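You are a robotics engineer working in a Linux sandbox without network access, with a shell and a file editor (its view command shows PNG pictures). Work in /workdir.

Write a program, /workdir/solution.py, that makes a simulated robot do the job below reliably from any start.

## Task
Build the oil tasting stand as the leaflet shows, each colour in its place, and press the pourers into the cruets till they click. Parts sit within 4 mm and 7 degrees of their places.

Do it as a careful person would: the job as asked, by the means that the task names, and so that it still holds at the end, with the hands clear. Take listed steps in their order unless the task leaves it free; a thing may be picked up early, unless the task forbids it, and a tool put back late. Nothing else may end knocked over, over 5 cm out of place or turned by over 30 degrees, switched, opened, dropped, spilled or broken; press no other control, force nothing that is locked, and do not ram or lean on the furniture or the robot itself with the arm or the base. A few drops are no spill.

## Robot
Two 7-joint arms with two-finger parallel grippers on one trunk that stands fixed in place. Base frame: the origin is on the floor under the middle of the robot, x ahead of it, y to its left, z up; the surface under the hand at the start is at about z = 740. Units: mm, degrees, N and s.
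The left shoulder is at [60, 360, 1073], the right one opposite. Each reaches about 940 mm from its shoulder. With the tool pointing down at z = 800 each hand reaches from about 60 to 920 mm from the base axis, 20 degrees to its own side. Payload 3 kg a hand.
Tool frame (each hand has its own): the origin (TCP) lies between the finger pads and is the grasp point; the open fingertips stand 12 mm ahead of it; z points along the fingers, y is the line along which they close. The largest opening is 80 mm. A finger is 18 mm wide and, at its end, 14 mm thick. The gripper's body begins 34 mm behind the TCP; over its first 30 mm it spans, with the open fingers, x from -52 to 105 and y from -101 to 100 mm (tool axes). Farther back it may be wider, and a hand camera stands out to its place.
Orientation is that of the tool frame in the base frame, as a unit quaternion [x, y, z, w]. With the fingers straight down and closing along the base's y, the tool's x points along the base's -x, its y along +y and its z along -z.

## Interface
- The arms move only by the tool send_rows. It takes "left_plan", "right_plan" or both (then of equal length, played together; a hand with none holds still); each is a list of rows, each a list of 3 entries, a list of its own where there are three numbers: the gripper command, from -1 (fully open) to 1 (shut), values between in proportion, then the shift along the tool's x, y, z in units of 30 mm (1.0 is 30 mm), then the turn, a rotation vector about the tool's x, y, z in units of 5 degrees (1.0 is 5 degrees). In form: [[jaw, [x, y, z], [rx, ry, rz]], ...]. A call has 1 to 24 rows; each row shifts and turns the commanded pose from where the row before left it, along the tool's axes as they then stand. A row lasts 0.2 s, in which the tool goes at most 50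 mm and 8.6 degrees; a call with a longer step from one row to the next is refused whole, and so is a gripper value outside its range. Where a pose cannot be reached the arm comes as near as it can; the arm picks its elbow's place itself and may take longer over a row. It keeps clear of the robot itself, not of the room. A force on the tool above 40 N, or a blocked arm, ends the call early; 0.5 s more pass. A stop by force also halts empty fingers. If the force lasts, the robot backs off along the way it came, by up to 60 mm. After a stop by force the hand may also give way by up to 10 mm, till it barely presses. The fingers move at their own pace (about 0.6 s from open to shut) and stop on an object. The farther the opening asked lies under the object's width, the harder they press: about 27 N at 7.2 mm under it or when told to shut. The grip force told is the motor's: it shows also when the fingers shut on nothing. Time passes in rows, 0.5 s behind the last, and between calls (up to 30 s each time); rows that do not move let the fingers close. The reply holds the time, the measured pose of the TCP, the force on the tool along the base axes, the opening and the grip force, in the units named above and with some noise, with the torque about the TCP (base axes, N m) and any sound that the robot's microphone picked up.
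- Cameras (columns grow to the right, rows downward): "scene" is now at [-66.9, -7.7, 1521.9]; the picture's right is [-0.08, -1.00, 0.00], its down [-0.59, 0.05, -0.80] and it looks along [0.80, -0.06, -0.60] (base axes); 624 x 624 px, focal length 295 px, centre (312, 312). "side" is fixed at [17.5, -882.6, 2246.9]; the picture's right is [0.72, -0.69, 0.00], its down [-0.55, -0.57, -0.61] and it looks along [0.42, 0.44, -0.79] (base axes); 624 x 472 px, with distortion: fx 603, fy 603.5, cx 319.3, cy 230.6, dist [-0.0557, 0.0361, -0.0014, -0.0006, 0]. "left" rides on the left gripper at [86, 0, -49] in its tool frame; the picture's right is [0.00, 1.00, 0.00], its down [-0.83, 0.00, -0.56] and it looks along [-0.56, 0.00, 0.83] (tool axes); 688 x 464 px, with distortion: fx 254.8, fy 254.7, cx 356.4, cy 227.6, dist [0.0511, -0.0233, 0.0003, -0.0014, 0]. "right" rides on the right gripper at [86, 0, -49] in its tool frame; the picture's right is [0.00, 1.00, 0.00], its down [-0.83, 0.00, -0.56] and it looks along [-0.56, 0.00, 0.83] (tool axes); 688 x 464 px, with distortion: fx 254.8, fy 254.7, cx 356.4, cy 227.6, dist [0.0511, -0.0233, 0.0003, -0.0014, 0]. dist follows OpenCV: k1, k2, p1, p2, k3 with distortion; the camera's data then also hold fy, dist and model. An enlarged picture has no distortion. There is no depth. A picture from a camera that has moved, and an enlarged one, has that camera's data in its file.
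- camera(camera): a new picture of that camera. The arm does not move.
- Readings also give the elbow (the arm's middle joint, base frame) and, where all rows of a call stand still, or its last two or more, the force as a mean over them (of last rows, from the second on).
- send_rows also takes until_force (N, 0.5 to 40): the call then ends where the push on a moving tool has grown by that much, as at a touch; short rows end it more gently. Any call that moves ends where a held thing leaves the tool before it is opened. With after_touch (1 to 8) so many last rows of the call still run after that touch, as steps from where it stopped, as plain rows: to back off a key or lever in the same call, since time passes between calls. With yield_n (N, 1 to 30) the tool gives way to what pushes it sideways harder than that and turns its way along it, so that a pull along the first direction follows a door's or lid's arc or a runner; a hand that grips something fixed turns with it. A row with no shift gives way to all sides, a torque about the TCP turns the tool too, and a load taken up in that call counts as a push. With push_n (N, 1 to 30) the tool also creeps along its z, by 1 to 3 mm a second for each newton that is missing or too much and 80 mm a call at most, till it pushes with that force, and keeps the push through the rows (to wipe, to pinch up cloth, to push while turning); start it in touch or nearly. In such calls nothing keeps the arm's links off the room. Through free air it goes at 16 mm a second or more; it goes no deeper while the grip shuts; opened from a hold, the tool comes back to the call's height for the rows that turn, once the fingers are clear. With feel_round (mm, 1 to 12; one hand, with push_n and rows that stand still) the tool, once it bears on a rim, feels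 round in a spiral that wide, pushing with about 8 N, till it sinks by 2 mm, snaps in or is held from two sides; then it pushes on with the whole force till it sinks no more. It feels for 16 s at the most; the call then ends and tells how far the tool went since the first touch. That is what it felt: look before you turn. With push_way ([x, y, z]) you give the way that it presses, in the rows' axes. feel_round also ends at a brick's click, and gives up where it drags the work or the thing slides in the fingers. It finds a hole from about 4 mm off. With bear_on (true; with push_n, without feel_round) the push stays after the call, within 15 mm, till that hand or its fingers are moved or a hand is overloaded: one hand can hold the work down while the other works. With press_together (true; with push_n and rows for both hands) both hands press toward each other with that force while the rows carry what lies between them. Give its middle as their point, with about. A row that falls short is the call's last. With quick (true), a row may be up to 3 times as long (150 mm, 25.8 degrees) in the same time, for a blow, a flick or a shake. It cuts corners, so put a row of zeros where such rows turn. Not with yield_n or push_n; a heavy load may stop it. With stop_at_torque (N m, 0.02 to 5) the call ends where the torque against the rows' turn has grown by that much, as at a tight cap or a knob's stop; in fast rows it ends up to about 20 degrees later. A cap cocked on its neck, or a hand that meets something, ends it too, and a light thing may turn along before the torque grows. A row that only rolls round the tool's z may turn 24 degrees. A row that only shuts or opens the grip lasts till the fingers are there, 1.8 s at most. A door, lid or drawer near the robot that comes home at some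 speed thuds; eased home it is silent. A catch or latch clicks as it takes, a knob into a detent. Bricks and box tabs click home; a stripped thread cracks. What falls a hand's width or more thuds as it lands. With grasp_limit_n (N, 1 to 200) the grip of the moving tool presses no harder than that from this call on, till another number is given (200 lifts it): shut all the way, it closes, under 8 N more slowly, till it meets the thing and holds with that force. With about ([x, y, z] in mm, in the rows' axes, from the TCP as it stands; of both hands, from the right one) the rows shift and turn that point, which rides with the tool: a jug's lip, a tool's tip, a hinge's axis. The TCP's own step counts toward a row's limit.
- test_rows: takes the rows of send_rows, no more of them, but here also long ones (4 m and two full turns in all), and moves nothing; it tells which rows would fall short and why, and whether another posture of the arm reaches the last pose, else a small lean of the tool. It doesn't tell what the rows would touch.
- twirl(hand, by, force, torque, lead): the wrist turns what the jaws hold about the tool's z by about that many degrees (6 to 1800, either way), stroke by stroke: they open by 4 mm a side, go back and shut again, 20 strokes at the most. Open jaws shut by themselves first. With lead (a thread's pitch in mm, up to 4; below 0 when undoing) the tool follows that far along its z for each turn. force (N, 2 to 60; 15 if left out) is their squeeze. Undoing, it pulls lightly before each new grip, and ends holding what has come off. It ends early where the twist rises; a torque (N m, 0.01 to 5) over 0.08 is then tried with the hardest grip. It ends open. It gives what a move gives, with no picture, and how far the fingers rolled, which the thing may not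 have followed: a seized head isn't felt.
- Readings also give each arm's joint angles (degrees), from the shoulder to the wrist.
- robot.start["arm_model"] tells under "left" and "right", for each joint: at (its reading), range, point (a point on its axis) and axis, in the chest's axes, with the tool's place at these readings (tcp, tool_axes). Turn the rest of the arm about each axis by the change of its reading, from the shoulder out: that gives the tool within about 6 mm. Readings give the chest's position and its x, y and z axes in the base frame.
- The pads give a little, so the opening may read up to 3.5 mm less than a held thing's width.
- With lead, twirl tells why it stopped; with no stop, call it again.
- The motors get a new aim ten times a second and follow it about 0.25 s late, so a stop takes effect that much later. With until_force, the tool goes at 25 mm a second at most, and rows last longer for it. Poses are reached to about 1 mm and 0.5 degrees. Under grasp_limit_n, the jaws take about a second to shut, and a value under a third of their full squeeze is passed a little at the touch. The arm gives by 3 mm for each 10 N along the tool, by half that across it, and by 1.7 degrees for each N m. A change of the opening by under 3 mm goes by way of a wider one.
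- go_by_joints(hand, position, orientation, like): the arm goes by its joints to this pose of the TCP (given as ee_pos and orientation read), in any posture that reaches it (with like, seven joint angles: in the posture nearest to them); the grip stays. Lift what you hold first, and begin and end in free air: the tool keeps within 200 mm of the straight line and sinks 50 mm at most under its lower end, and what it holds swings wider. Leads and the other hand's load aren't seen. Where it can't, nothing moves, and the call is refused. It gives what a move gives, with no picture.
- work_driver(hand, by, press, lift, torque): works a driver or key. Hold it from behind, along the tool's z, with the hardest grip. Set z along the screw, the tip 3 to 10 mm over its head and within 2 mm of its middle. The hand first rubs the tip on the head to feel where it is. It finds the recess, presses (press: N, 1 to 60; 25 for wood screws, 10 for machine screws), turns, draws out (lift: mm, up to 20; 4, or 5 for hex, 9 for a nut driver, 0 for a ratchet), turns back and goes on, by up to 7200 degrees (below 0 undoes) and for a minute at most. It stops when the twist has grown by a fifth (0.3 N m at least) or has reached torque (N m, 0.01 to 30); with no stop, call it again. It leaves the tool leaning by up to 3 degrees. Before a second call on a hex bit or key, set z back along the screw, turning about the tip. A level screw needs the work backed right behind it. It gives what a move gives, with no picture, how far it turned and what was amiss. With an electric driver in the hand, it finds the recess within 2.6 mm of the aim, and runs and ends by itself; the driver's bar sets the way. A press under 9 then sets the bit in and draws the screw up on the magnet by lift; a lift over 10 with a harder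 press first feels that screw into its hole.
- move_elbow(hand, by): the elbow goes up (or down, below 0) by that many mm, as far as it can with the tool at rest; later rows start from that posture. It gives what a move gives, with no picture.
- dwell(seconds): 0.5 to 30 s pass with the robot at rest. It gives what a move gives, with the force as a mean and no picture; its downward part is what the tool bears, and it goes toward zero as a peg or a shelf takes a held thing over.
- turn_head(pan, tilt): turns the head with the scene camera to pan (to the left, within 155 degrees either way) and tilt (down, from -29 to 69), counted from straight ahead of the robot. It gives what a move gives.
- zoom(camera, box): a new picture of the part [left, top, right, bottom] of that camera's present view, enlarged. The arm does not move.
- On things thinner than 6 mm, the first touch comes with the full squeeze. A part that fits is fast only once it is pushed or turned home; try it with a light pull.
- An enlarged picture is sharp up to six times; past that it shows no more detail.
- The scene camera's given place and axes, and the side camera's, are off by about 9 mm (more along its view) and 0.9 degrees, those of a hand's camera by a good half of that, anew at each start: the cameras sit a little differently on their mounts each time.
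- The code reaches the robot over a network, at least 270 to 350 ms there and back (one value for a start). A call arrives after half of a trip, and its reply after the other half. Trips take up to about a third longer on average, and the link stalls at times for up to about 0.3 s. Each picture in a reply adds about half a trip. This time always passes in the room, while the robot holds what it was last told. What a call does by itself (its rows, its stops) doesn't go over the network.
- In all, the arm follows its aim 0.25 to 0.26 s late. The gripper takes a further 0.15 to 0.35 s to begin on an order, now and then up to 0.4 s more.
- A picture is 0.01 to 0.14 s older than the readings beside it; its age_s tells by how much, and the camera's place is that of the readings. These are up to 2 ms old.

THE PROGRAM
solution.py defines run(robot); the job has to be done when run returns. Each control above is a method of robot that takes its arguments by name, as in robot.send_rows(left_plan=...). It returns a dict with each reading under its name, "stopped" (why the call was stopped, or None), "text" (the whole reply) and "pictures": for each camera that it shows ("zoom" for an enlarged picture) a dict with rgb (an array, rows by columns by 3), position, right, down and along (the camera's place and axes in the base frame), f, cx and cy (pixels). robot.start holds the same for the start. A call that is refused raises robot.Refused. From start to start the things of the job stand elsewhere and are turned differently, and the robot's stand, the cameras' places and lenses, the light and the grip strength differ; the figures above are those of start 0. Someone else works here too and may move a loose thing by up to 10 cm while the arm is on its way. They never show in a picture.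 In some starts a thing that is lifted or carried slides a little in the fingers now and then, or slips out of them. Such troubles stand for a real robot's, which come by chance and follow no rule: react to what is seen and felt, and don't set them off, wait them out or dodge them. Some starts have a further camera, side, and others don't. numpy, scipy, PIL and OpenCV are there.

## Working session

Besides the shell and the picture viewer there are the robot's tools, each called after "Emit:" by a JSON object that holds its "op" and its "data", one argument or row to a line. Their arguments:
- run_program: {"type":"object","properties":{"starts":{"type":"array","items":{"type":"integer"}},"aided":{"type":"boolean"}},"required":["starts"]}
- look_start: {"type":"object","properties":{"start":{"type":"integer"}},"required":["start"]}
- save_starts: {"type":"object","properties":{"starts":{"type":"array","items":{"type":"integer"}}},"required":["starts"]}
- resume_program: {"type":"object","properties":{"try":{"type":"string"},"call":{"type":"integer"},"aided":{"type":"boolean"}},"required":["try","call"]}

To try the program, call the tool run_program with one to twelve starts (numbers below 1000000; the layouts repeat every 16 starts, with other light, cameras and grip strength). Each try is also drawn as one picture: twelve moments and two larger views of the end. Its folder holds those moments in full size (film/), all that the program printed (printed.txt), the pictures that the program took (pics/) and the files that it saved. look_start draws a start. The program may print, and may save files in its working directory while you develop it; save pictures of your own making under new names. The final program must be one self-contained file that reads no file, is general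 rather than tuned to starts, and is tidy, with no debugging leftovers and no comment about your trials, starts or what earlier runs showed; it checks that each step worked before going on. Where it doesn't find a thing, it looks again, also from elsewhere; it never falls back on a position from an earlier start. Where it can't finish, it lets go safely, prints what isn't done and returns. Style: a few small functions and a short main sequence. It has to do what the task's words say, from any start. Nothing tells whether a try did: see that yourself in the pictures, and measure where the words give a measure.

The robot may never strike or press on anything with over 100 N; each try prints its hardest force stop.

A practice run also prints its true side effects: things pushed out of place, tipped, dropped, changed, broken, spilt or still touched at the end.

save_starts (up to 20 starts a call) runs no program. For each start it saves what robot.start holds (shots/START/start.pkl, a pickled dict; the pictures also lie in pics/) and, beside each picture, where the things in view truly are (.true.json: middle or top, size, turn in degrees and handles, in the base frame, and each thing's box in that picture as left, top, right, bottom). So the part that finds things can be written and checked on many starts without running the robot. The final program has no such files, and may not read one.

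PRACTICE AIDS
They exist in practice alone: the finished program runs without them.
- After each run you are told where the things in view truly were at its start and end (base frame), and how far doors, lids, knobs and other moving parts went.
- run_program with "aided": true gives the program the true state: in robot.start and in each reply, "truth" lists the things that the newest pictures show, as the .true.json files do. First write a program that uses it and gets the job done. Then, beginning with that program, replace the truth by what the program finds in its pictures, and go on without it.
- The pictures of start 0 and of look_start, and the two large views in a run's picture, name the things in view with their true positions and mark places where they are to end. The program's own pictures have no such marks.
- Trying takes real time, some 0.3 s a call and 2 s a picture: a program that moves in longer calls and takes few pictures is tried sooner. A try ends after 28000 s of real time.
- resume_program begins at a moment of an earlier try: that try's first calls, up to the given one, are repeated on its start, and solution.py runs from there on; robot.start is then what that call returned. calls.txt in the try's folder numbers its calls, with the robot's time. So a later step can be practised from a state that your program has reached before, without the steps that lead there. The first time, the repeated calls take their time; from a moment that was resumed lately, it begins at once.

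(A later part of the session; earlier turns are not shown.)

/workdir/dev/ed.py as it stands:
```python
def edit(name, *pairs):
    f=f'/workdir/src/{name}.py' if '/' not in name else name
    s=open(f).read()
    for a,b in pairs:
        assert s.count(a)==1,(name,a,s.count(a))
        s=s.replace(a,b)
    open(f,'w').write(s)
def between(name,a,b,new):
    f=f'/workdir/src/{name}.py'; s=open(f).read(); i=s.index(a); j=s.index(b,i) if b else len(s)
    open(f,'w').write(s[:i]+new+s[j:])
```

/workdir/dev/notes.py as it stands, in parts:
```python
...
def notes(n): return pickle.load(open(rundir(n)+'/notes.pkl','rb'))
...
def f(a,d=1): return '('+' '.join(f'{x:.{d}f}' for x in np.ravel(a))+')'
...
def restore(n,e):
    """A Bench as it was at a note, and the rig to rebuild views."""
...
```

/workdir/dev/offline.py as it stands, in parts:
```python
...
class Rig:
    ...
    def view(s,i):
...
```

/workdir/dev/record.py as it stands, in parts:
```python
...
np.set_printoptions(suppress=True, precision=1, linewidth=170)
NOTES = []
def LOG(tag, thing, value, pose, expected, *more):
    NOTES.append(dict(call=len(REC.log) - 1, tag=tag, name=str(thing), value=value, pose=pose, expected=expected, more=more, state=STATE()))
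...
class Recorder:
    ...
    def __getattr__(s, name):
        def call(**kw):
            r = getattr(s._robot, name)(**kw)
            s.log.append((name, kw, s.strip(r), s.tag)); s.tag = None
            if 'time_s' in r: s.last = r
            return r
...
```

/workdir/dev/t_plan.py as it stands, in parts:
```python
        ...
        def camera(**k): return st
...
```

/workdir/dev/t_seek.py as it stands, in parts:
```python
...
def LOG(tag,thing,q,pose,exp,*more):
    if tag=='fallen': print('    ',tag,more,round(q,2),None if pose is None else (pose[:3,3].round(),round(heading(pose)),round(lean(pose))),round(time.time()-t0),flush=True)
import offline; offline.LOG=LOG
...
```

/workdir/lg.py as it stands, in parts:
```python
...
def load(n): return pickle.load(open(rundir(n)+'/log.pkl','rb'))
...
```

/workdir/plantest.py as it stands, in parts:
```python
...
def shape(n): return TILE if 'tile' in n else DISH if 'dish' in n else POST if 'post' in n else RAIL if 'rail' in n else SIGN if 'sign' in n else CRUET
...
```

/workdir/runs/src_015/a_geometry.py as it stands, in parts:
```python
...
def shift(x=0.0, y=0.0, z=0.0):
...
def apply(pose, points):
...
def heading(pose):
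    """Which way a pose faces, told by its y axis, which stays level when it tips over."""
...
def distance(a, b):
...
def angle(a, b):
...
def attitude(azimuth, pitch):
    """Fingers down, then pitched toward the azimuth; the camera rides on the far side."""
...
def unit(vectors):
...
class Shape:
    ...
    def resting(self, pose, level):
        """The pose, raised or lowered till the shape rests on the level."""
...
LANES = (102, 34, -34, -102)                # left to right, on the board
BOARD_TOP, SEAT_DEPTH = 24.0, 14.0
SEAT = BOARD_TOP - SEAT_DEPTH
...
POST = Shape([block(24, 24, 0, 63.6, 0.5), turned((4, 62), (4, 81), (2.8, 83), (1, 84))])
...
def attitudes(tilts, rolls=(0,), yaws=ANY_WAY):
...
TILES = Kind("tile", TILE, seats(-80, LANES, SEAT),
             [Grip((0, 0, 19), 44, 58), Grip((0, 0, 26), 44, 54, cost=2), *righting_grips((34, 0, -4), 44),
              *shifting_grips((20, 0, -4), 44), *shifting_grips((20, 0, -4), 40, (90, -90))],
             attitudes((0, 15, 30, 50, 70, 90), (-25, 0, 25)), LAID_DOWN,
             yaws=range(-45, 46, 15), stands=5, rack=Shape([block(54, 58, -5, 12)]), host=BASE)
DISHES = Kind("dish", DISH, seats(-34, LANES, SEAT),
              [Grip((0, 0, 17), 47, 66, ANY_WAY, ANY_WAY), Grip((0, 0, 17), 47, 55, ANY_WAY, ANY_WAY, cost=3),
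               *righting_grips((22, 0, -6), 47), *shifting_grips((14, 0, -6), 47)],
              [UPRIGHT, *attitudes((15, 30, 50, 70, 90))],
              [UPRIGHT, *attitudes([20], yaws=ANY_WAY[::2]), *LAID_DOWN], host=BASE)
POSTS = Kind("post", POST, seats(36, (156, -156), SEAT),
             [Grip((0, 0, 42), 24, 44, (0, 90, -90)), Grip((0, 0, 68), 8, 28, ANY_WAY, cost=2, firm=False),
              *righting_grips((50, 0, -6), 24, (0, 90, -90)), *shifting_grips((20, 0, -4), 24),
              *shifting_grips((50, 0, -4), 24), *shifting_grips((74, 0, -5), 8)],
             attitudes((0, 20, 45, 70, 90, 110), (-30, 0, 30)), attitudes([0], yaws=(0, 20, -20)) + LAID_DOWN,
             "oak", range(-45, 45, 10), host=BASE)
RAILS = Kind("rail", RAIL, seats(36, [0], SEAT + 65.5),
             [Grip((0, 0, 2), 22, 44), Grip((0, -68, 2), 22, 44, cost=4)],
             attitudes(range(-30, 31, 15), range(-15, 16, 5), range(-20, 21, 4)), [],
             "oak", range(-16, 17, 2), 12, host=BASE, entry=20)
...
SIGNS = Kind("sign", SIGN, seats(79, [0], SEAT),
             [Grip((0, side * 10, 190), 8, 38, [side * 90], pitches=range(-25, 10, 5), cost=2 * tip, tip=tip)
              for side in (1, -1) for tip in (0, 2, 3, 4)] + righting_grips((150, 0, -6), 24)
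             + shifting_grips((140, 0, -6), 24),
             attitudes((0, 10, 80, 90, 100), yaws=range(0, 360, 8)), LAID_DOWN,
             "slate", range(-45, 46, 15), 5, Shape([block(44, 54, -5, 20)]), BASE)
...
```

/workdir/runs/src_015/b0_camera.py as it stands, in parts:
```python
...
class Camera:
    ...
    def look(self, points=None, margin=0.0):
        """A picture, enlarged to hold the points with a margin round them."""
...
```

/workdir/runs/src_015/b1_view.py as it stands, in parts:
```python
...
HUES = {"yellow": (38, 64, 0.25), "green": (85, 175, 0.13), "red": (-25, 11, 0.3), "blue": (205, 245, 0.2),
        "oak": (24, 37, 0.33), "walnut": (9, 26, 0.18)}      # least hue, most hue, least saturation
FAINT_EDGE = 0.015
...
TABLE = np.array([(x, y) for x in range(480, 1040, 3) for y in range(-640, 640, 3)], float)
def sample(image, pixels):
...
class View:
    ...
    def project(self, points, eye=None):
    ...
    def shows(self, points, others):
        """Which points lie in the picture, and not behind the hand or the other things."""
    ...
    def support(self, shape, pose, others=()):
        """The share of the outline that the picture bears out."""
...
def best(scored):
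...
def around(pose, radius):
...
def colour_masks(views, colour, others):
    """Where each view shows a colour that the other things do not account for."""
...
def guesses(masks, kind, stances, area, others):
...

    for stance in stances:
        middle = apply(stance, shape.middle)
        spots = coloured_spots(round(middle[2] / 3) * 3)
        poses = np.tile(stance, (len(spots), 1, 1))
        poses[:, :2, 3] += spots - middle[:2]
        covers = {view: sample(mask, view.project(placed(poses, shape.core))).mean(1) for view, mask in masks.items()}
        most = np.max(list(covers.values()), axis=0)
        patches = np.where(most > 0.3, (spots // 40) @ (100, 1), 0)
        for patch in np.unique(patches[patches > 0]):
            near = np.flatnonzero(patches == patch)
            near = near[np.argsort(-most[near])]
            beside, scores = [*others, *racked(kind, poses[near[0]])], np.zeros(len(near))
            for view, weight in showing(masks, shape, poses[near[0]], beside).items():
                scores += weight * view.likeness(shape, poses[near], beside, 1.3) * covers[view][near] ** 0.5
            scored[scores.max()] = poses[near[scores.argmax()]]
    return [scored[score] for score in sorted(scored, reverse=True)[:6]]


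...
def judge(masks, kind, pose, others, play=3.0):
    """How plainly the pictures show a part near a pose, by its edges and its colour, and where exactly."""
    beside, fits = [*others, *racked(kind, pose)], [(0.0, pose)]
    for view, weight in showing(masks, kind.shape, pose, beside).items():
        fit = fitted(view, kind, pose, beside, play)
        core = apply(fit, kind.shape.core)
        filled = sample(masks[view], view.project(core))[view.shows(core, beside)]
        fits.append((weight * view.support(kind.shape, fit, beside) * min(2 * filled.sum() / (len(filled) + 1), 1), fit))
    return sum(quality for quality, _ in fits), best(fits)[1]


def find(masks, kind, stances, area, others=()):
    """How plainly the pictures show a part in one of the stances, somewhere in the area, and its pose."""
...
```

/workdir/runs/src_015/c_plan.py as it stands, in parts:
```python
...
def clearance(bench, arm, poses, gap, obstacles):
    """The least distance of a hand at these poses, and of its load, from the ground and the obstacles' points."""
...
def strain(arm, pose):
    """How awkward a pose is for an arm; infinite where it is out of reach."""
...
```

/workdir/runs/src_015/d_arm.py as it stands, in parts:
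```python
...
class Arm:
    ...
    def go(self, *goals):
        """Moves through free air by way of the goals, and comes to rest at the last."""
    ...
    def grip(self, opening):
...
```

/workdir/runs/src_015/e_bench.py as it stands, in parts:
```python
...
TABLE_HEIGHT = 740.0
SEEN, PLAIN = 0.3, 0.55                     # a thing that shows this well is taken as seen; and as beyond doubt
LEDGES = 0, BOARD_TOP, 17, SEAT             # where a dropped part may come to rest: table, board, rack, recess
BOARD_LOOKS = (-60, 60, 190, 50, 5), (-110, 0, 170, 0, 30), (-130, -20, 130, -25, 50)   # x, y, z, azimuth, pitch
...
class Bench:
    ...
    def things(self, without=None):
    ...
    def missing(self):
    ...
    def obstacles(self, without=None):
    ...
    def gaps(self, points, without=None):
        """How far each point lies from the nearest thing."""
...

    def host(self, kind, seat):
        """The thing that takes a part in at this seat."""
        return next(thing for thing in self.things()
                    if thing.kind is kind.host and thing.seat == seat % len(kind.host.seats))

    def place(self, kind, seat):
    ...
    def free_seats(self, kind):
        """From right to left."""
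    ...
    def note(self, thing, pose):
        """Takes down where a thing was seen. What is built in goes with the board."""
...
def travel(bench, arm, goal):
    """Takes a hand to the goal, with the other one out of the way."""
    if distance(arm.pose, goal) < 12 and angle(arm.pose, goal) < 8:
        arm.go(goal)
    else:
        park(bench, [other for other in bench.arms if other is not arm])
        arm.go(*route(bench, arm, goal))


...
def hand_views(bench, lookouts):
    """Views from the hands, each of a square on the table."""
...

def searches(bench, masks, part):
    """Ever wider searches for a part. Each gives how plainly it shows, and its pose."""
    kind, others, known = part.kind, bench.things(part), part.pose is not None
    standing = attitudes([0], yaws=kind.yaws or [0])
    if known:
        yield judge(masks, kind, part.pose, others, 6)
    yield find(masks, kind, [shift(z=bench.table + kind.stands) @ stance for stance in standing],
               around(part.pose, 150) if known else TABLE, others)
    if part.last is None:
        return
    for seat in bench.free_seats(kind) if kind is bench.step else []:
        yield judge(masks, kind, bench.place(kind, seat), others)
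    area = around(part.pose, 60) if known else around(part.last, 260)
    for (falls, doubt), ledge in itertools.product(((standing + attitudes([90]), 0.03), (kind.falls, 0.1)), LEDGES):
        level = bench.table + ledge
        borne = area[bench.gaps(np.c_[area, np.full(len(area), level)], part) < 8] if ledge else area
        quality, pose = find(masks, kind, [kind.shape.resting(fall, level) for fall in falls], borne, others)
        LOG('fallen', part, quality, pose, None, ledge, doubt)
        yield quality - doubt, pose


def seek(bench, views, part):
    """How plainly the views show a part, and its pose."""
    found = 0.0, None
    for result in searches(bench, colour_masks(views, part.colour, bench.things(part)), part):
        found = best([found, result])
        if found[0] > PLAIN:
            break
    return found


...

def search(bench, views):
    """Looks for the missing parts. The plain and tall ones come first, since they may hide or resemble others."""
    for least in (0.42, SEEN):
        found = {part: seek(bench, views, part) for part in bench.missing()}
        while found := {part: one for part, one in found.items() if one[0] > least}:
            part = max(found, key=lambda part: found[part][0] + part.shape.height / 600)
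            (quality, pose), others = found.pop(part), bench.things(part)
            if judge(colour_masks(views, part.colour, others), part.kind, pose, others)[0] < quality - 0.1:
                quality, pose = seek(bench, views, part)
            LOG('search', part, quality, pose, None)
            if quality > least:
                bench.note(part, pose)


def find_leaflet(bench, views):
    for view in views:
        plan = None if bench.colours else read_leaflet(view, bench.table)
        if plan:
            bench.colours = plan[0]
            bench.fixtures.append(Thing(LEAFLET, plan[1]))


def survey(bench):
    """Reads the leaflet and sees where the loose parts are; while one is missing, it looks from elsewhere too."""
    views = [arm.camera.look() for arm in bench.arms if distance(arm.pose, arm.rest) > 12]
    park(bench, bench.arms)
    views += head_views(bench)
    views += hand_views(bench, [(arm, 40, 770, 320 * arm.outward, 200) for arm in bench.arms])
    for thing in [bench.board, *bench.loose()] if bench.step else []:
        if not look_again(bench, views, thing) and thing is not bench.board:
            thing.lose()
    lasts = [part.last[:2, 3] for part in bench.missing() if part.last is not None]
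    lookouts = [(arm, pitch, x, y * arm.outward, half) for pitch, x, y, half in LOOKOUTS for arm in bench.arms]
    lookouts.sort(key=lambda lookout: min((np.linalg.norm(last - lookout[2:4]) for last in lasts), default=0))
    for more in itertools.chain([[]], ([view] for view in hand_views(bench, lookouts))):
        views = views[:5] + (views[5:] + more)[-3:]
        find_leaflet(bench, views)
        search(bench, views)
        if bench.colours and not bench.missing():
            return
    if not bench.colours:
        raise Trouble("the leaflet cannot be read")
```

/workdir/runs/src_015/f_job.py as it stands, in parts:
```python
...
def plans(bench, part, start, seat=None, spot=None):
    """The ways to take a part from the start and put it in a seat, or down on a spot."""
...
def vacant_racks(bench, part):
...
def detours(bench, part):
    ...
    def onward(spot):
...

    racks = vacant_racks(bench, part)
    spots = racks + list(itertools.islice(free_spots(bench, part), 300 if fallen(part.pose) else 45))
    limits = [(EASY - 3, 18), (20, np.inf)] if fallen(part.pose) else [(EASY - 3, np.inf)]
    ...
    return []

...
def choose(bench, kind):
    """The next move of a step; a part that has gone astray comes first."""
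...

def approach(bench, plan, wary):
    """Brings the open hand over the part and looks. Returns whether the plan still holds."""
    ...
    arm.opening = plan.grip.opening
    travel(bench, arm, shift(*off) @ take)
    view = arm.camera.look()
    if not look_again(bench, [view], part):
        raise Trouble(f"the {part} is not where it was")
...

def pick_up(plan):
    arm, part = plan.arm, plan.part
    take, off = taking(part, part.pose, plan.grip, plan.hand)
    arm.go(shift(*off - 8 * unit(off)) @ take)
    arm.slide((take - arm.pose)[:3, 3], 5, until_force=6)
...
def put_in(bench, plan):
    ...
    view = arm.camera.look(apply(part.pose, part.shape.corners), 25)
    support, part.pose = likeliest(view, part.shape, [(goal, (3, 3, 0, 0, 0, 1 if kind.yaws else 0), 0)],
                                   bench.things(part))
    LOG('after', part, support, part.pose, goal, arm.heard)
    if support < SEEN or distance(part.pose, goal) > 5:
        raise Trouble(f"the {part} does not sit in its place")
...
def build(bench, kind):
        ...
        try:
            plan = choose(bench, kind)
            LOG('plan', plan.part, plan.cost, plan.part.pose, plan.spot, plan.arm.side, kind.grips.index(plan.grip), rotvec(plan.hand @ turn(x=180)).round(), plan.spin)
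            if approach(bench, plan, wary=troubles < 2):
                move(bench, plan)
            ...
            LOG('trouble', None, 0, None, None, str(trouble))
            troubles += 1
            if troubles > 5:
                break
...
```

```bash
cd /workdir && export OMP_NUM_THREADS=1 OPENBLAS_NUM_THREADS=1 && python3 dev/notes.py "
print({t['name'] for l in load((15,300)) for t in l[2].get('truth',[])})
for run,ss in ((12,range(100,108)),(13,(128,129,130,133,135,142,200,201)),(15,(300,301,302,304,306,307))):
  for s in ss:
    n=(run,s); N=notes(n); P=[e['state']['things'][0][2] for e in N if e['tag'] in('host',)]
    if P: print(n,f((P[-1]-P[0])[:2,3]),f(heading(P[-1])-heading(P[0])),end='; ')
print()
tell((15,302),name='rail')
"; cat runs/015_start300/printed.txt | tail -20; python3 dev/t_slips.py 2>&1 | tail -20
```

```text
{'chilli oil cruet', 'lemon tile', 'basil oil cruet', 'dipping dish', 'tasting sign', 'oak post', 'lemon oil cruet', 'basil tile', 'garlic oil cruet', 'chilli tile', 'garlic tile', 'cruet rail'}
(12, 100) (-0.2 0.8) (-0.3); (12, 101) (-0.5 1.3) (-0.1); (12, 102) (1.4 0.7) (0.0); (12, 103) (-0.4 0.1) (0.2); (12, 104) (-6.4 -0.7) (-0.7); (12, 105) (-0.6 -0.1) (-0.1); (12, 106) (1.0 1.9) (0.2); (12, 107) (0.8 0.8) (-1.4); (13, 128) (0.0 -0.4) (0.1); (13, 129) (0.9 -1.5) (-0.3); (13, 130) (3.6 -0.1) (-0.1); (13, 133) (0.1 0.0) (0.0); (13, 135) (0.0 0.3) (0.0); (13, 142) (2.1 0.3) (-0.6); (13, 200) (-0.4 0.6) (0.1); (13, 201) (0.9 -0.4) (-0.1); (15, 300) (-3.2 4.1) (-0.4); (15, 301) (1.6 -0.8) (-0.9); (15, 302) (1.5 -2.5) (-0.5); (15, 304) (0.2 -1.4) (0.1); (15, 306) (5.0 -3.4) (-0.4); (15, 307) (-0.5 4.6) (-0.6); 
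38 search oak rail (0.78)(869 -62 752) 
118 pre oak rail (0.78) d(-0.0 0.1 0.0) r(0.0 0.0 -0.0) vsT(-2.6 0.4 0.3) 
269 pre oak rail (0.75) d(2.2 -0.0 0.0) r(0.0 0.0 0.0) vsT(-0.4 0.3 0.3) 
290 plan oak rail (4.27)(872 -62 752) right 0 [ -0. -30.  -0.] 0
295 pre oak rail (0.55) d(-3.2 135.7 0.0) r(0.0 0.0 -0.0) vsT(-3.7 136.0 0.3) 
298 plan oak rail (3.56)(868 74 752) left 0 [ -0. -30.  -0.] 0
303 pre oak rail (0.16) d(-0.2 -0.5 0.0) r(0.0 0.0 0.3) vsT(-3.9 135.5 0.3) 
316 pre oak rail (0.66) d(1.1 -135.8 0.0) r(0.0 0.0 0.0) vsT(-2.5 0.3 0.3) 
317 plan oak rail (4.04)(869 -62 752) right 0 [ -0. -30.  -0.] 0
320 pre oak rail (0.58) d(-0.1 68.0 0.0) r(0.0 0.0 0.0) vsT(-2.6 68.2 0.3) 
321 plan oak rail (8.06)(869 6 752) right 1 [ -0. -30.  -0.] 0
323 pre oak rail (0.60) d(-1.0 68.1 0.0) r(0.0 0.0 -0.0) vsT(-3.6 136.4 0.3) 
326 plan oak rail (3.55)(868 74 752) left 0 [ -0. -30.  -0.] 0
331 pre oak rail (0.17) d(0.7 -0.6 0.0) r(0.0 0.0 -0.1) vsT(-2.9 135.7 0.3) 
345 pre oak rail (0.67) d(0.9 -136.3 0.0) r(0.0 0.0 -0.0) vsT(-2.7 0.1 0.3) 
346 plan oak rail (4.01)(869 -62 752) right 0 [ -0. -30.  -0.] 0
348 pre oak rail (0.57) d(-0.8 136.2 0.0) r(0.0 0.0 0.1) vsT(-3.4 136.3 0.3) 
351 plan oak rail (3.58)(869 74 752) left 0 [ -0. -30.  -0.] 0
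355 pre oak rail (0.20) d(0.6 -0.9 0.0) r(0.0 0.0 -0.2) vsT(-2.8 135.4 0.3) 
367 pre oak rail (0.67) d(1.0 -136.1 0.0) r(0.0 0.0 -0.0) vsT(-2.5 0.2 0.3) 
368 plan oak rail (4.04)(870 -62 752) right 0 [ -0. -30.  -0.] 0
370 pre oak rail (0.59) d(-1.1 136.2 0.0) r(0.0 0.0 0.0) vsT(-3.6 136.5 0.3) 
373 plan oak rail (3.55)(868 74 752) left 0 [ -0. -30.  -0.] 0
378 pre oak rail (0.20) d(0.6 -0.9 0.0) r(0.0 0.0 -0.2) vsT(-3.0 135.6 0.3) 
393 pre oak rail (0.65) d(2.2 -135.6 0.0) r(0.0 0.0 -0.0) vsT(-1.4 0.8 0.3) 
394 plan oak rail (4.19)(871 -61 752) right 0 [ -0. -30.  -0.] 0
397 pre oak rail (0.55) d(-1.1 67.3 0.0) r(0.0 0.0 0.1) vsT(-2.5 68.1 0.3) 
398 plan oak rail (8.06)(869 6 752) right 1 [ -0. -30.  -0.] 0
400 pre oak rail (0.55) d(-1.1 68.0 0.0) r(0.0 0.0 -0.0) vsT(-3.7 136.1 0.3) 
403 plan oak rail (3.56)(868 74 752) left 0 [ -0. -30.  -0.] 0
408 pre oak rail (0.16) d(-0.0 -0.4 0.0) r(0.0 0.0 0.2) vsT(-3.7 135.7 0.3) 
422 pre oak rail (0.67) d(1.0 -136.1 0.0) r(0.0 0.0 -0.0) vsT(-2.7 0.0 0.3) 
423 plan oak rail (4.01)(869 -62 752) right 0 [ -0. -30.  -0.] 0
426 pre oak rail (0.53) d(-1.0 136.2 0.0) r(0.0 0.0 -0.0) vsT(-3.6 136.2 0.3) 
429 plan oak rail (3.55)(868 74 752) left 0 [ -0. -30.  -0.] 0
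434 pre oak rail (0.20) d(0.1 -0.5 0.0) r(0.0 0.0 0.2) vsT(-3.5 135.7 0.3) 
drops {'tile': 3, 'dish': 3, 'post': 0, 'cruet': 0, 'pourer': 0, 'sign': 0}
DROP yellow tile 90 [638.  53. 777.]
Trouble: the yellow tile is no longer in the fingers.
DROP yellow dish 192 [684.  53. 777.]
Trouble: the yellow dish is no longer in the fingers.
DROP oak post 239 [753. 106. 797.]
Trouble: the oak post is no longer in the fingers.
Trouble: no post can be found and reached.
Trouble: no post can be found and reached.
Trouble: no post can be found and reached.
Trouble: no post can be found and reached.
Trouble: no post can be found and reached.
FAILED the post step cannot be finished
Giving up: the post step cannot be finished.
Not done: oak post, oak rail, yellow cruet, green cruet, red cruet, blue cruet, steel pourer, steel pourer, steel pourer, steel pourer, slate sign.
calls 329 robot time 893.6 cpu 719
Traceback (most recent call last):
  File "/workdir/dev/t_slips.py", line 4, in <module>
    if not os.path.exists(d+'/log.pkl') or n[0]<int(sys.argv[1]): continue
                                                    ~~~~~~~~^^^
IndexError: list index out of range
```

```bash
cd /workdir && export OMP_NUM_THREADS=1 OPENBLAS_NUM_THREADS=1 && rm -f v/a.png && python3 dev/notes.py "
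n=(15,302); ims=[]
true=note_at(n,269,'pre') if False else [e for e in notes(n) if e['call']==269 and e['name']=='oak rail'][0]
for c in (295,303):
    e=note_at(n,c,'pre'); b=restore(n,e); v=b.rig.view(c); rail=[p for p in b.parts if p.kind is RAILS][0]; o=b.things(rail)
    m=colour_masks([v],'oak',o)
    q,p=judge(m,RAILS,true['pose'],o,6); print(q,(p-true['pose'])[:3,3],v.support(RAIL,p,o),showing(m,RAIL,p,o).values(),v.shows(apply(p,RAIL.core),o).mean())
    ims+=[draw(v,[(RAIL,p)],others=o),np.dstack([m[v]*255]*3).astype(np.uint8)]
sheet(ims,2,1)
"
```

```text
0.49493129901898253 [-0.96 -0.37  0.  ] 0.705217589522798 dict_values([np.float64(0.9695814770094661)]) 0.9
0.35987016677056916 [-0.58 -0.75  0.  ] 0.6177676305729093 dict_values([np.float64(0.9498501388940932)]) 0.5
```

View /workdir/v/a.png

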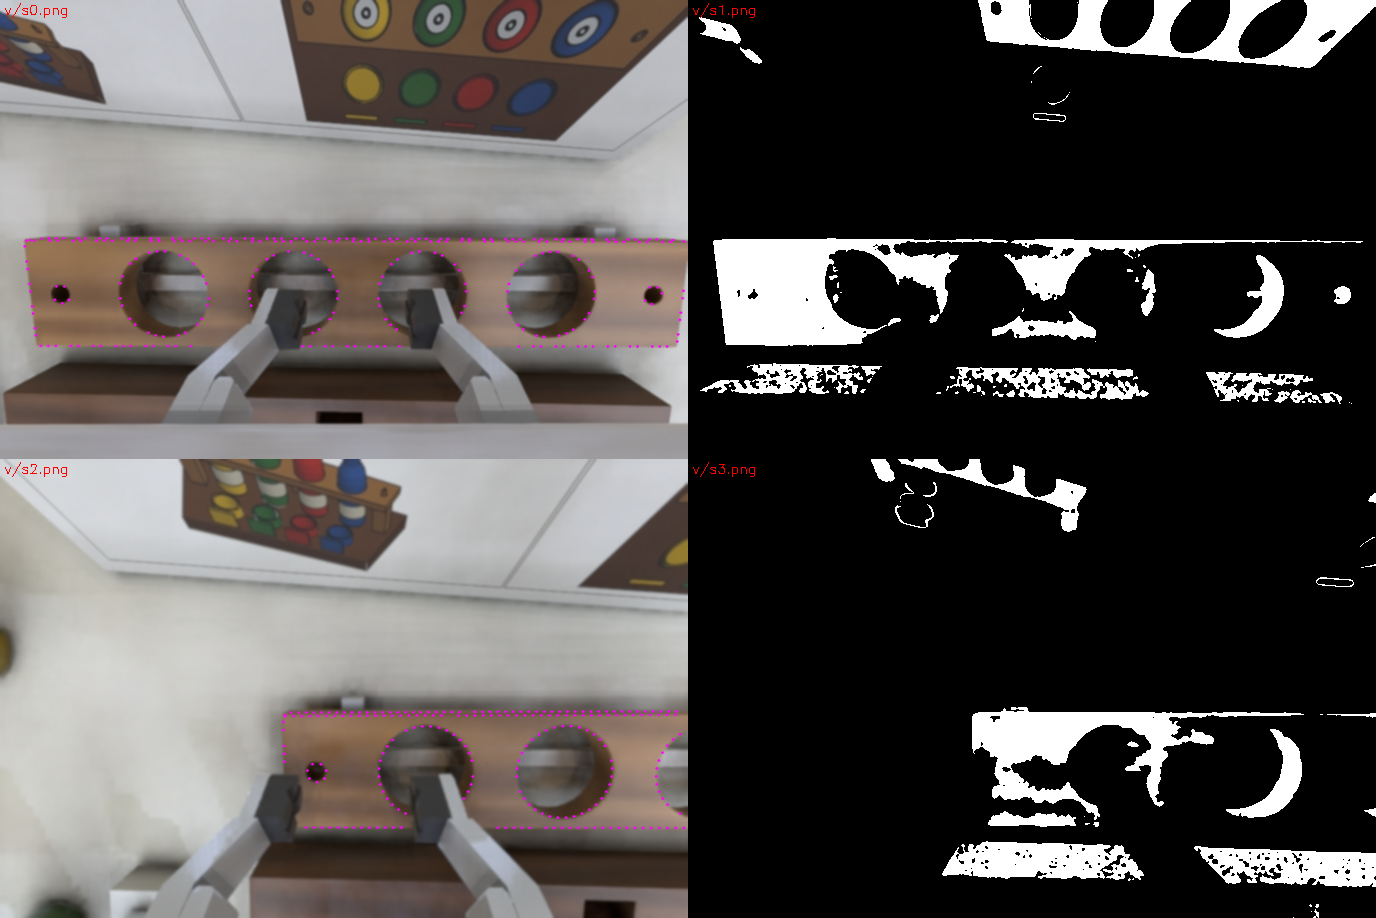

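```bash
cd /workdir && export OMP_NUM_THREADS=1 OPENBLAS_NUM_THREADS=1 && cat > dev/t_oak.py <<'EOF'
from notes import *
for run,ss in ((12,range(100,108)),(13,(129,130,142,200,201)),(15,(300,301,302,306,307))):
  for s in ss:
    n=(run,s); out=f'{s}'
    for name in ('oak rail','oak post'):
      E=[e for e in notes(n) if e['tag']=='pre' and e['name']==name and load(n)[e['call']][0]=='zoom' and e['pose'] is not None and distance(e['pose'],e['expected'])<5]
      P=[g['call'] for g in notes(n) if g['tag']=='plan' and g['name']==name]
      E=[e for e in E if P and 0<e['call']-P[0]<8] or E[:0]
      for e in E[:1]:
        b=restore(n,e); v=b.rig.view(e['call']); hsv=cv2.cvtColor(v.rgb,cv2.COLOR_RGB2HSV)
        part=min((p for p in b.parts if str(p)==name),key=lambda p:distance(p.pose,e['pose'])); o=b.things(part)
        rng=np.random.default_rng(0)
        if part.kind is RAILS:
            pts=np.c_[rng.uniform(-26,26,600),rng.uniform(-150,150,600),np.full(600,8.7)]; pts=pts[np.min([np.hypot(pts[:,0],pts[:,1]-y) for y in LANES],0)>26]
        else: pts=POST.core
        pts=apply(e['pose'],pts); px=sample(hsv,v.project(pts[v.shows(pts,o)]))
        out+=f" |{name[4]} h{f(np.percentile(px[:,0],[10,50,90]),0)} s{f(np.percentile(px[:,1],[10,50]),2)} v{f(np.percentile(px[:,2],[10,50]),2)}"
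        if part.kind is RAILS:
            pts=apply(b.board.pose,np.c_[rng.uniform(0,90,600),rng.uniform(-140,140,600),np.full(600,24)]); px=sample(hsv,v.project(pts[v.shows(pts,b.things(b.board))]))
            if len(px): out+=f" |B h{f(np.percentile(px[:,0],[10,50,90]),0)} s{f(np.percentile(px[:,1],[10,50,90]),2)} v{f(np.percentile(px[:,2],[50,90]),2)}"
    print(out,flush=True)
EOF
python3 dev/t_oak.py
```

```text
100 |r h(20 24 27) s(0.24 0.33) v(0.67 0.82) |B h(4 5 6) s(0.13 0.14 0.15) v(0.70 0.73) |p h(26 28 29) s(0.44 0.48) v(0.41 0.53)
101 |r h(19 24 27) s(0.21 0.34) v(0.54 0.72) |B h(3 172 345) s(0.09 0.10 0.13) v(0.57 0.66) |p h(27 28 29) s(0.38 0.44) v(0.41 0.49)
102 |r h(20 24 27) s(0.23 0.32) v(0.56 0.75) |p h(27 29 30) s(0.37 0.41) v(0.49 0.54)
103 |r h(22 25 28) s(0.26 0.35) v(0.60 0.71) |p h(28 29 30) s(0.44 0.47) v(0.50 0.64)
104 |p h(27 28 29) s(0.41 0.46) v(0.42 0.50)
105 |r h(19 23 27) s(0.22 0.33) v(0.54 0.70) |p h(27 27 28) s(0.45 0.54) v(0.37 0.40)
106 |r h(18 23 27) s(0.21 0.31) v(0.54 0.69) |B h(3 15 352) s(0.11 0.15 0.26) v(0.48 0.58) |p h(26 28 29) s(0.37 0.42) v(0.46 0.51)
107 |r h(20 24 27) s(0.26 0.36) v(0.64 0.79) |p h(26 27 28) s(0.33 0.53) v(0.42 0.50)
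129 |r h(21 25 29) s(0.27 0.37) v(0.59 0.71) |p h(24 26 28) s(0.41 0.47) v(0.39 0.44)
130 |r h(18 24 27) s(0.21 0.34) v(0.62 0.79) |p h(26 29 30) s(0.34 0.47) v(0.50 0.54)
142
200 |r h(22 25 28) s(0.28 0.37) v(0.56 0.73) |p h(23 28 29) s(0.34 0.44) v(0.52 0.61)
201 |r h(19 24 27) s(0.23 0.33) v(0.64 0.82) |p h(27 29 30) s(0.38 0.50) v(0.53 0.58)
300 |p h(26 28 29) s(0.41 0.46) v(0.37 0.49)
301 |r h(20 24 28) s(0.22 0.33) v(0.57 0.67) |p h(26 27 29) s(0.37 0.46) v(0.42 0.49)
302 |p h(25 27 28) s(0.43 0.49) v(0.42 0.48)
306 |r h(17 23 27) s(0.20 0.34) v(0.63 0.76) |B h(10 14 17) s(0.20 0.25 0.30) v(0.59 0.60) |p h(24 29 30) s(0.29 0.48) v(0.52 0.58)
307 |r h(23 26 29) s(0.31 0.37) v(0.61 0.70) |p h(26 28 29) s(0.47 0.51) v(0.42 0.49)
```

```bash
cd /workdir/dev && python3 - <<'EOF'
from ed import *
edit('b1_view',
 ('"oak": (24, 37, 0.33)','"oak": (22, 37, 0.3)'),
 ('''        filled = sample(masks[view], view.project(core))[view.shows(core, beside)]
        fits.append((weight * view.support(kind.shape, fit, beside) * min(2 * filled.sum() / (len(filled) + 1), 1), fit))
''','''        filled = sample(masks[view], view.project(core))[view.shows(core, beside)]
        coloured = min(2.5 * filled.sum() / (len(filled) + 1), 1)
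        fits.append((weight * view.support(kind.shape, fit, beside) * coloured, fit))
'''),
 ('''        patches = np.where(most > 0.3, (spots // 40) @ (100, 1), 0)
        for patch in np.unique(patches[patches > 0]):
            near = np.flatnonzero(patches == patch)
            near = near[np.argsort(-most[near])]
''','''        order = np.argsort(-most)[:(most > 0.3).sum()]
        patches = (spots[order] // 40) @ (100, 1)
        for patch in list(dict.fromkeys(patches))[:max(500 // len(stances), 3)]:
            near = order[patches == patch]
'''))
between('e_bench','def searches(','def seek(','''def searches(bench, masks, part):
    """Ever wider searches for a part. Each gives how plainly it shows, less the doubt in that search, and its pose."""
    kind, others, known = part.kind, bench.things(part), part.pose is not None
    standing = attitudes([0], yaws=kind.yaws or [0])
    if known:
        yield judge(masks, kind, part.pose, others, 6)
    quality, pose = find(masks, kind, [shift(z=bench.table + kind.stands) @ stance for stance in standing],
                         around(part.pose, 150) if known else TABLE, others)
    yield quality - 0.08 * known, pose
    if part.last is None:
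        return
    for seat in bench.free_seats(kind) if kind is bench.step else []:
        yield judge(masks, kind, bench.place(kind, seat), others)
    area = around(part.pose, 60) if known else around(part.last, 260)
    for (falls, doubt), ledge in itertools.product(((standing + attitudes([90]), 0.03), (kind.falls, 0.1)), LEDGES):
        level = bench.table + ledge
        quality, pose = find(masks, kind, [kind.shape.resting(fall, level) for fall in falls],
                             bench.bearing(area, level, part) if ledge else area, others)
        LOG('fallen', part, quality, pose, None, ledge, doubt)
        yield quality - doubt, pose


''')
edit('e_bench',
 ('LEDGES = 0, BOARD_TOP, 17, SEAT             # where a dropped part may come to rest: table, board, rack, recess',
  'LEDGES = 0, BOARD_TOP, 17, SEAT, 39, 84     # what may catch a dropped part: table, board, rack, recess, dish, rail'),
 ('''    def host(self, kind, seat):''','''    def bearing(self, area, level, without):
        """The spots of an area where the top of something is at about this level, or a recess may be."""
        at, above = (self.gaps(np.c_[area, np.full(len(area), level + up)], without) for up in (0, 4))
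        return area[(at < 8) & ((above > at) | (level < self.table + 12))]

    def host(self, kind, seat):'''))
between('e_bench','def search(bench','def find_leaflet','''def search(bench, views):
    """Looks for the missing parts. The plain and tall ones come first, since they may hide or resemble others."""
    found, fresh = {part: seek(bench, views, part) for part in bench.missing()}, True
    while found:
        part = max(found, key=lambda part: (found[part][0] > CLEAR, found[part][0] + part.shape.height / 600))
        (quality, pose), others = found.pop(part), bench.things(part)
        masks = colour_masks(views, part.colour, others)
        if not fresh and (quality < CLEAR or judge(masks, part.kind, pose, others)[0] < quality - 0.1):
            quality, pose = seek(bench, views, part)
        LOG('search', part, quality, pose, None)
        if quality > SEEN:
            bench.note(part, pose)
            fresh = False


''')
edit('e_bench',
 ('SEEN, PLAIN = 0.3, 0.55                     # a thing that shows this well is taken as seen; and as beyond doubt',
  'SEEN, CLEAR, PLAIN = 0.3, 0.42, 0.55        # how well a thing shows: just enough, fairly, beyond doubt'),
 ('''    for more in itertools.chain([[]], ([view] for view in hand_views(bench, lookouts))):
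        views = views[:5] + (views[5:] + more)[-3:]
''','''    for more in itertools.chain([None], hand_views(bench, lookouts[:5] if lasts else lookouts)):
        views = [*views[-2:], more] if more else views
'''))
edit('/workdir/dev/record.py',
 ("            r = getattr(s._robot, name)(**kw)\n","            if time.process_time() > CPU_LIMIT: raise TimeoutError('CPU watchdog')\n            r = getattr(s._robot, name)(**kw)\n"),
 ("NOTES = []\n","NOTES, CPU_LIMIT = [], time.process_time() + 1500\n"))
EOF
cd /workdir; export OMP_NUM_THREADS=1 OPENBLAS_NUM_THREADS=1; python3 dev/t_drop.py 15 300 301 302 304 306 307 | cut -c1-260
```

```text
300 92 yellow tile: true(636 53 767) yaw-79.0 tilt90 foot24.0 | search@103[2]0.66(637 52 770)h-169l92 planrg3c18 pre@108[0]0.65(628 52 770)h-80l90 planrg4c17(590 72 90) pre@115[0]0.86(635 52 767)h-169l91 planrg3c17 pre@118[0]0.72(633 53 767)h-169l91 DONE
300 194 yellow dish:  search@204[0]0.78(683 52 765)h-0l0 planrg0c5 pre@207[0]0.70(683 53 765)h-0l0 DONE
300 241 oak post: true(739 155 752) yaw78.0 tilt90 foot0.0 | pre@252[0]0.64(901 -252 782)h-54l0 search@252[8]0.50(739 155 752)h-4l90 planrg1c14(885 -252 0) pre@256[0]0.72(901 -252 782)h-52l0 planrg0c2 pre@271[0]0.64(885 -253 782)h-3l0 DONE
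301 104 yellow tile: true(757 -439 759) yaw-89.0 tilt90 foot16.0 | search@118[2]0.65(758 -438 759)h2l89 planrg4c16(587 -429 90) pre@121[0]0.79(758 -439 759)h2l89 planrg2c5 pre@137[0]0.73(569 -440 742)h-150l90 DONE
301 226 green dish:  search@237[2]0.67(686 -207 777)h-0l0 planrg0c3 pre@240[0]0.71(686 -208 777)h-0l0 DONE
301 407 green cruet:  search@418[0]0.57(685 246 796)h-0l0 planlg0c0 pre@426[8]0.52(685 246 796)h-0l0 DONE
301 451 yellow cruet:  search@464[0]0.59(945 205 796)h-0l0 planlg0c4 pre@469[8]0.54(946 206 796)h-0l0 DONE
301 555 steel pourer:  search@566[8]0.51(820 156 750)h60l90 TR:no pourer can be found and r
302 105 yellow tile: true(634 63 767) yaw-106.0 tilt90 foot24.0 | search@118[2]0.68(635 62 771)h164l92 planlg2c9 pre@125[0]0.61(625 64 771)h73l91 planlg4c8(553 315 90) pre@129[0]0.71(634 63 768)h164l91 planlg2c10 pre@133[0]0.76(631 63 768)h165l90 DONE
302 255 oak post:  search@269[0]0.63(798 152 782)h1l0 planlg0c6 pre@274[0]0.61(798 149 782)h1l0 DONE
304 88 green tile:  search@101[0]0.60(640 -265 765)h-3l0 planrg1c7 pre@105[1]0.62(639 -266 760)h-2l0 planrg1c9 pre@108[0]0.67(639 -266 760)h-2l0 DONE
304 389 steel pourer:  pre@401[0]0.55(666 190 773)h-0l0 pre@401[0]0.50(775 190 773)h-0l0 pre@401[0]0.49(719 190 773)h-0l0 search@401[8]0.50(685 -123 775)h-156l90 planrg0c3 pre@404[0]0.49(666 190 773)h-0l0 DONE
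306 81 green tile: true(665 -112 767) yaw-90.0 tilt90 foot24.0 | search@92[2]0.69(664 -111 767)h-1l90 planrg2c6 pre@95[0]0.75(666 -111 767)h1l90 DONE
306 315 red cruet:  TR:no cruet can be found and re [304]
306 483 steel pourer:  pre@494[0]0.55(664 190 774)h-0l0 pre@494[0]0.55(776 190 774)h-0l0 search@494[2]0.56(719 -62 793)h-0l0 planrg0c2 pre@497[0]0.51(667 191 774)h-0l0 DONE
307 49 blue tile: true(641 -156 776) yaw-90.0 tilt21 foot10.0 | search@63[7]0.60(642 -157 777)h0l20 planrg0c1 pre@67[5]0.57(633 -149 766)h-2l39 TR:no tile can be found and rea
307 178 blue dish:  search@192[0]0.76(687 -156 764)h0l0 planlg0c0 pre@198[0]0.74(687 -155 764)h0l0 DONE
307 290 oak post: true(838 -288 752) yaw-110.0 tilt90 foot0.0 | pre@303[0]0.67(838 213 782)h-25l0 search@303[1]0.68(838 -288 752)h-20l90 planrg4c15(787 -274 90) pre@307[0]0.70(839 -289 752)h-20l90 TR:the oak post is no longer in
307 313 oak post: true(838 -289 752) yaw-109.0 tilt90 foot0.0 | pre@324[0]0.67(838 213 782)h-27l0 search@324[1]0.68(839 -290 752)h-19l90 planrg4c18(787 -277 90) pre@327[0]0.70(839 -290 752)h-19l90 planrg2c15 pre@345[0]0.72(746 -277 750)h179l90 DONE
307 443 red cruet:  TR:the green cruet is no longer [304]
307 522 green cruet:  search@533[0]0.59(757 286 796)h-0l0 planlg0c0 pre@602[0]0.61(757 287 796)h-0l0 DONE
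307 686 steel pourer:  pre@699[0]0.58(664 189 773)h-0l0 pre@699[0]0.56(722 189 773)h-0l0 search@699[8]0.47(565 239 751)h-28l90 planlg3c7(554 246 90) pre@705[8]0.46(567 239 751)h-26l90 planlg1c5 pre@721[0]0.65(570 247 751)h-2l90 DONE
307 836 slate sign:  search@848[2]0.63(799 -140 874)h-0l0 planrg4c6 pre@853[8]0.50(799 -129 867)h-0l0 planrg4c6 pre@856[0]0.63(799 -135 867)h-0l0 planrg4c6 pre@859[0]0.61(799 -134 867)h-0l0 DONE
```

```bash
cd /workdir/dev && python3 - <<'EOF'
from ed import *
between('e_bench','    def bearing(self','    def host(self','')
between('e_bench','def searches(','def seek(','''def ledges(bench, area, part):
    """The levels at which a dropped part may have come to rest, each with the spots of the area that are that high."""
    yield bench.table, area
    for level in bench.table + np.array(LEDGES):
        at, above = (bench.gaps(np.c_[area, np.full(len(area), level + up)], part) for up in (0, 4))
        yield level, area[(at < 8) & (above > np.maximum(at, 0))]
    recesses = [bench.place(kind, seat)[:2, 3] for kind in (TILES, DISHES, POSTS, SIGNS)
                for seat in bench.free_seats(kind)]
    yield bench.table + SEAT, area[cdist(area, recesses).min(1) < 35]


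def searches(bench, masks, part):
    """Ever wider searches for a part. Each gives how plainly it shows, its pose, and the doubt in that search."""
    kind, others, known = part.kind, bench.things(part), part.pose is not None
    standing, doubt = attitudes([0], yaws=kind.yaws or [0]), 0.08 * known
    if known:
        yield *judge(masks, kind, part.pose, others, 6), 0
    stances = [shift(z=bench.table + kind.stands) @ stance for stance in standing]
    yield *find(masks, kind, stances, around(part.pose, 150) if known else TABLE, others), doubt
    if part.last is None:
        return
    for seat in bench.free_seats(kind) if kind is bench.step else []:
        yield *judge(masks, kind, bench.place(kind, seat), others), doubt
    for falls, more in (standing + attitudes([90]), 0.03), (kind.falls, 0.1):
        for level, area in ledges(bench, around(part.pose, 60) if known else around(part.last, 260), part):
            stances = [kind.shape.resting(fall, level) for fall in falls]
            yield *find(masks, kind, stances, area, others), doubt + more


''')
edit('e_bench',
 ('LEDGES = 0, BOARD_TOP, 17, SEAT, 39, 84     # what may catch a dropped part: table, board, rack, recess, dish, rail',
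  'LEDGES = BOARD_TOP, 17, 39, 84              # heights of what may catch a dropped part: board, rack, dish, rail'),
 ('''    for result in searches(bench, colour_masks(views, part.colour, bench.things(part)), part):
        found = best([found, result])
''','''    for quality, pose, doubt in searches(bench, colour_masks(views, part.colour, bench.things(part)), part):
        LOG('fallen', part, quality, pose, None, doubt)
        found = best([found, (quality - doubt, pose)])
'''),
 ('if distance(arm.pose, goal) < 12 and angle(arm.pose, goal) < 8:','if distance(arm.pose, goal) < 15 and angle(arm.pose, goal) < 12:'))
edit('f_job',
 ('''    racks = vacant_racks(bench, part)
''','''    if not any(plans(bench, part, part.pose, spot=part.pose)):
        return []
    racks = vacant_racks(bench, part)
'''),
 ('''def approach(bench, plan, wary):''','''def vantage(bench, arm, pose):
    """A free pose at or over the given one from which the hand's camera looks straight down."""
    poses = [shift(*pose[:3, 3] + (0, 0, up)) @ attitude(heading(pose) + 180, 25) for up in range(0, 140, 20)]
    return next((one for one in poses
                 if strain(arm, one) < np.inf and clearance(bench, arm, [one], arm.opening, bench.obstacles()) > 15), pose)


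def approach(bench, plan, wary):'''),
 ('''    travel(bench, arm, shift(*off) @ take)
    view = arm.camera.look()
''','''    travel(bench, arm, vantage(bench, arm, shift(*off) @ take) if plan.grip.lying else shift(*off) @ take)
    view = arm.camera.look()
'''),
 ('def pick_up(plan):','def pick_up(bench, plan):'),
 ('        pick_up(plan)','        pick_up(bench, plan)'),
 ('    arm.go(shift(*off - 8 * unit(off)) @ take)','    travel(bench, arm, shift(*off - 8 * unit(off)) @ take)'),
 ('[(goal, (3, 3, 0, 0, 0, 1 if kind.yaws else 0), 0)]','[(goal, (4, 4, 0, 0, 0, 1 if kind.yaws else 0), 0)]'),
 ('if support < SEEN or distance(part.pose, goal) > 5:','if support < SEEN or distance(part.pose, goal) > 7:'),
 ('''            troubles += 1
''','''            troubles += 1 if plan else 3
'''),
 ('''        try:
            plan = choose(bench, kind)
''','''        plan = None
        try:
            plan = choose(bench, kind)
'''))
EOF
cd /workdir; export OMP_NUM_THREADS=1 OPENBLAS_NUM_THREADS=1; sed -i "s/if tag=='fallen': print('    ',tag,more,/if tag=='fallen': print('    ',more,/" dev/t_seek.py
(timeout 500 python3 dev/t_fall.py pourer 30 1 > v/f1.txt 2>&1 &) ; timeout 500 python3 dev/t_seek.py 15 306 "red cruet" 1; timeout 300 python3 dev/t_seek.py 15 307 "red cruet" 8 | tail -3; python3 dev/notes.py "tell((15,307),tags=['trouble'])"; cut -c1-150 v/f1.txt
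```

```text
315 ('the red cruet is no longer in the fingers',)
set()
     (0.0,) 0.17 (array([916., -60., 740.]), 0, 0) 1
     (0.0,) 0.01 (array([755., -85., 764.]), 0, 0) 1
     (0.0,) 0.03 (array([762., -17., 764.]), 0, 0) 1
     (0.0,) 0.0 (array([759.,  50., 764.]), 0, 0) 1
     (0.03,) 0.17 (array([916., -60., 740.]), 0, 0) 5
     (0.03,) 0.06 (array([701., -28., 786.]), -16, 90) 10
     (0.03,) 0.0 None 10
     (0.03,) 0.05 (array([760.,  11., 801.]), -144, 90) 15
     (0.03,) 0.6 (array([762., -52., 824.]), 0, 0) 18
0.5683574217765053 [762.3 -52.5 881. ] -0.0 0.0 84.0 17.833789110183716
650 ('no cruet can be found and reached',)
49 trouble None  the blue tile is no longer in the fingers
124 trouble None  no tile can be found and reached
178 trouble None  the blue dish is no longer in the fingers
290 trouble None  the oak post is no longer in the fingers
313 trouble None  the oak post is no longer in the fingers
443 trouble None  the red cruet is no longer in the fingers
522 trouble None  the green cruet is no longer in the fingers
636 trouble None  no cruet can be found and reached
650 trouble None  no cruet can be found and reached
663 trouble None  no cruet can be found and reached
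675 trouble None  no cruet can be found and reached
686 trouble None  the steel pourer is no longer in the fingers
740 trouble None  the steel pourer has not clicked
836 trouble None  the slate sign is no longer in the fingers
BAD 1 L7 seat1 at[678. 148.] h18 table: (other) TROUBLE no pourer can be found and reached
BAD 6 L1 seat3 at[797.   7.] h81 board: (other) (other) (other) TROUBLE no pourer can be found and reached
BAD 1 L4 seat1 at[655. 147.] h-158 table: (other) TROUBLE no pourer can be found and reached
BAD 2 L7 seat1 at[702. 116.] h-127 board: (other) TROUBLE no pourer can be found and reached
BAD 0 L8 seat0 at[716.  91.] h-79 board: TROUBLE no pourer can be found and reached
BAD 7 L7 seat3 at[789. 123.] h82 board: (other) (other) (other) TROUBLE no pourer can be found and reachedTraceback (most recent call last):
  File "/workdir/dev/t_seek.py", line 10, in <module>
    part=[p for p in b.parts if str(p)==name and p.pose is None][0]
         ~~~~~~~~~~~~~~~~~~~~~~~~~~~~~~~~~~~~~~~~~~~~~~~~~~~~~~~^^^
IndexError: list index out of range
```

```bash
cd /workdir; export OMP_NUM_THREADS=1 OPENBLAS_NUM_THREADS=1; cat dev/t_slips.py; python3 dev/t_slips.py 8 2>&1 | grep -v '^(15\|^15' | cut -c1-220 | tail -40;  cut -c1-170 v/f1.txt
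```

```text
from notes import *
for d in sorted(glob.glob('runs/0*_start*')):
    n=(int(d[5:8]),int(d.split('start')[1]))
    if not os.path.exists(d+'/log.pkl') or n[0]<int(sys.argv[1]): continue
    L=load(n)
    for i,l in enumerate(L):
        if 'left the tool' in (l[2].get('stopped') or ''):
            s=[k[:-5] for k in l[1] if k.endswith('_plan')][0]; j=i
            while not (s+'_finger_gap' in L[j][2] and L[j][2][s+'_finger_gap']>L[[k for k in range(i) if s+'_finger_gap' in L[k][2]][-1]][2][s+'_finger_gap']+5): j-=1
            print(n,i,l[2]['stopped'][:22],l[2].get('heard'))
            for k in range(j+1,i+1):
                if s+'_ee_pos' in L[k][2]: r=L[k][2]; print('    ',k,r['time_s'],len(L[k][1].get(s+'_plan',[])),r[s+'_ee_pos'],r[s+'_finger_gap'],r[s+'_gripper_force'])
(10, 17) 57 stopped in row 24 (rig None
     55 154.4 1 [790.3, -465.8, 784.3] 43.7 24.2
     56 156.8 5 [791.6, -465.6, 816.1] 43.5 23.8
     57 165.0 24 [639.6, -84.6, 813.8] 0.0 18.7
(12, 100) 249 stopped in row 5 (left None
     248 535.2 1 [747.5, 285.1, 852.2] 23.5 34.2
     249 537.5 5 [748.2, 285.3, 884.8] 0.0 24.3
(12, 103) 104 stopped in row 8 (righ None
     102 272.1 1 [566.2, -369.1, 772.0] 46.5 21.3
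     103 273.7 4 [566.4, -369.1, 801.5] 46.5 20.4
     104 276.1 18 [601.8, -308.3, 841.6] 0.2 14.7
(13, 129) 158 stopped in row 4 (righ None
     157 354.8 1 [725.2, -288.4, 770.4] 46.6 30.0
     158 357.1 4 [726.1, -289.2, 800.7] 0.0 20.2
(13, 130) 235 stopped in row 15 (rig None
     233 507.3 1 [885.2, -80.1, 769.5] 21.5 20.1
     234 509.1 4 [885.3, -79.4, 793.7] 21.5 20.2
     235 513.1 15 [756.9, -52.3, 863.4] 0.0 15.7
(13, 135) 76 stopped in row 9 (righ None
     74 198.2 1 [640.7, -464.9, 786.0] 43.3 28.1
     75 200.1 5 [640.5, -463.5, 817.9] 42.8 26.7
     76 202.9 24 [640.8, -362.1, 856.8] 0.1 21.7
     310 742.4 1 [818.4, -281.6, 761.4] 23.5 20.8
     311 744.6 7 [819.2, -281.6, 814.0] 0.1 16.6
     519 1736.0 1 [757.3, 286.9, 853.7] 22.9 20.9
     520 1738.6 5 [756.7, 286.6, 885.2] 0.0 16.6
BAD 1 L7 seat1 at[678. 148.] h18 table: (other) TROUBLE no pourer can be found and reached
BAD 6 L1 seat3 at[797.   7.] h81 board: (other) (other) (other) TROUBLE no pourer can be found and reached
BAD 1 L4 seat1 at[655. 147.] h-158 table: (other) TROUBLE no pourer can be found and reached
BAD 2 L7 seat1 at[702. 116.] h-127 board: (other) TROUBLE no pourer can be found and reached
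BAD 0 L8 seat0 at[716.  91.] h-79 board: TROUBLE no pourer can be found and reached
BAD 7 L7 seat3 at[789. 123.] h82 board: (other) (other) (other) TROUBLE no pourer can be found and reached
BAD 4 L9 seat2 at[611. 136.] h28 table: (other) (other) TROUBLE no pourer can be found and reached
BAD 0 L2 seat0 at[726.  73.] h-97 board: TROUBLE no pourer can be found and reached
BAD 0 L1 seat0 at[738. 122.] h1 board: TROUBLE no pourer can be found and reached
BAD 6 L0 seat3 at[792.  57.] h89 board: (other) (other) (other) TROUBLE no pourer can be found and reached
BAD 4 L14 seat2 at[718. -47.] h94 board: (other) (other) TROUBLE no pourer can be found and reached
BAD 6 L6 seat3 at[825. 164.] h38 table: (other) (other) (other) TROUBLE no pourer can be found and reached
```

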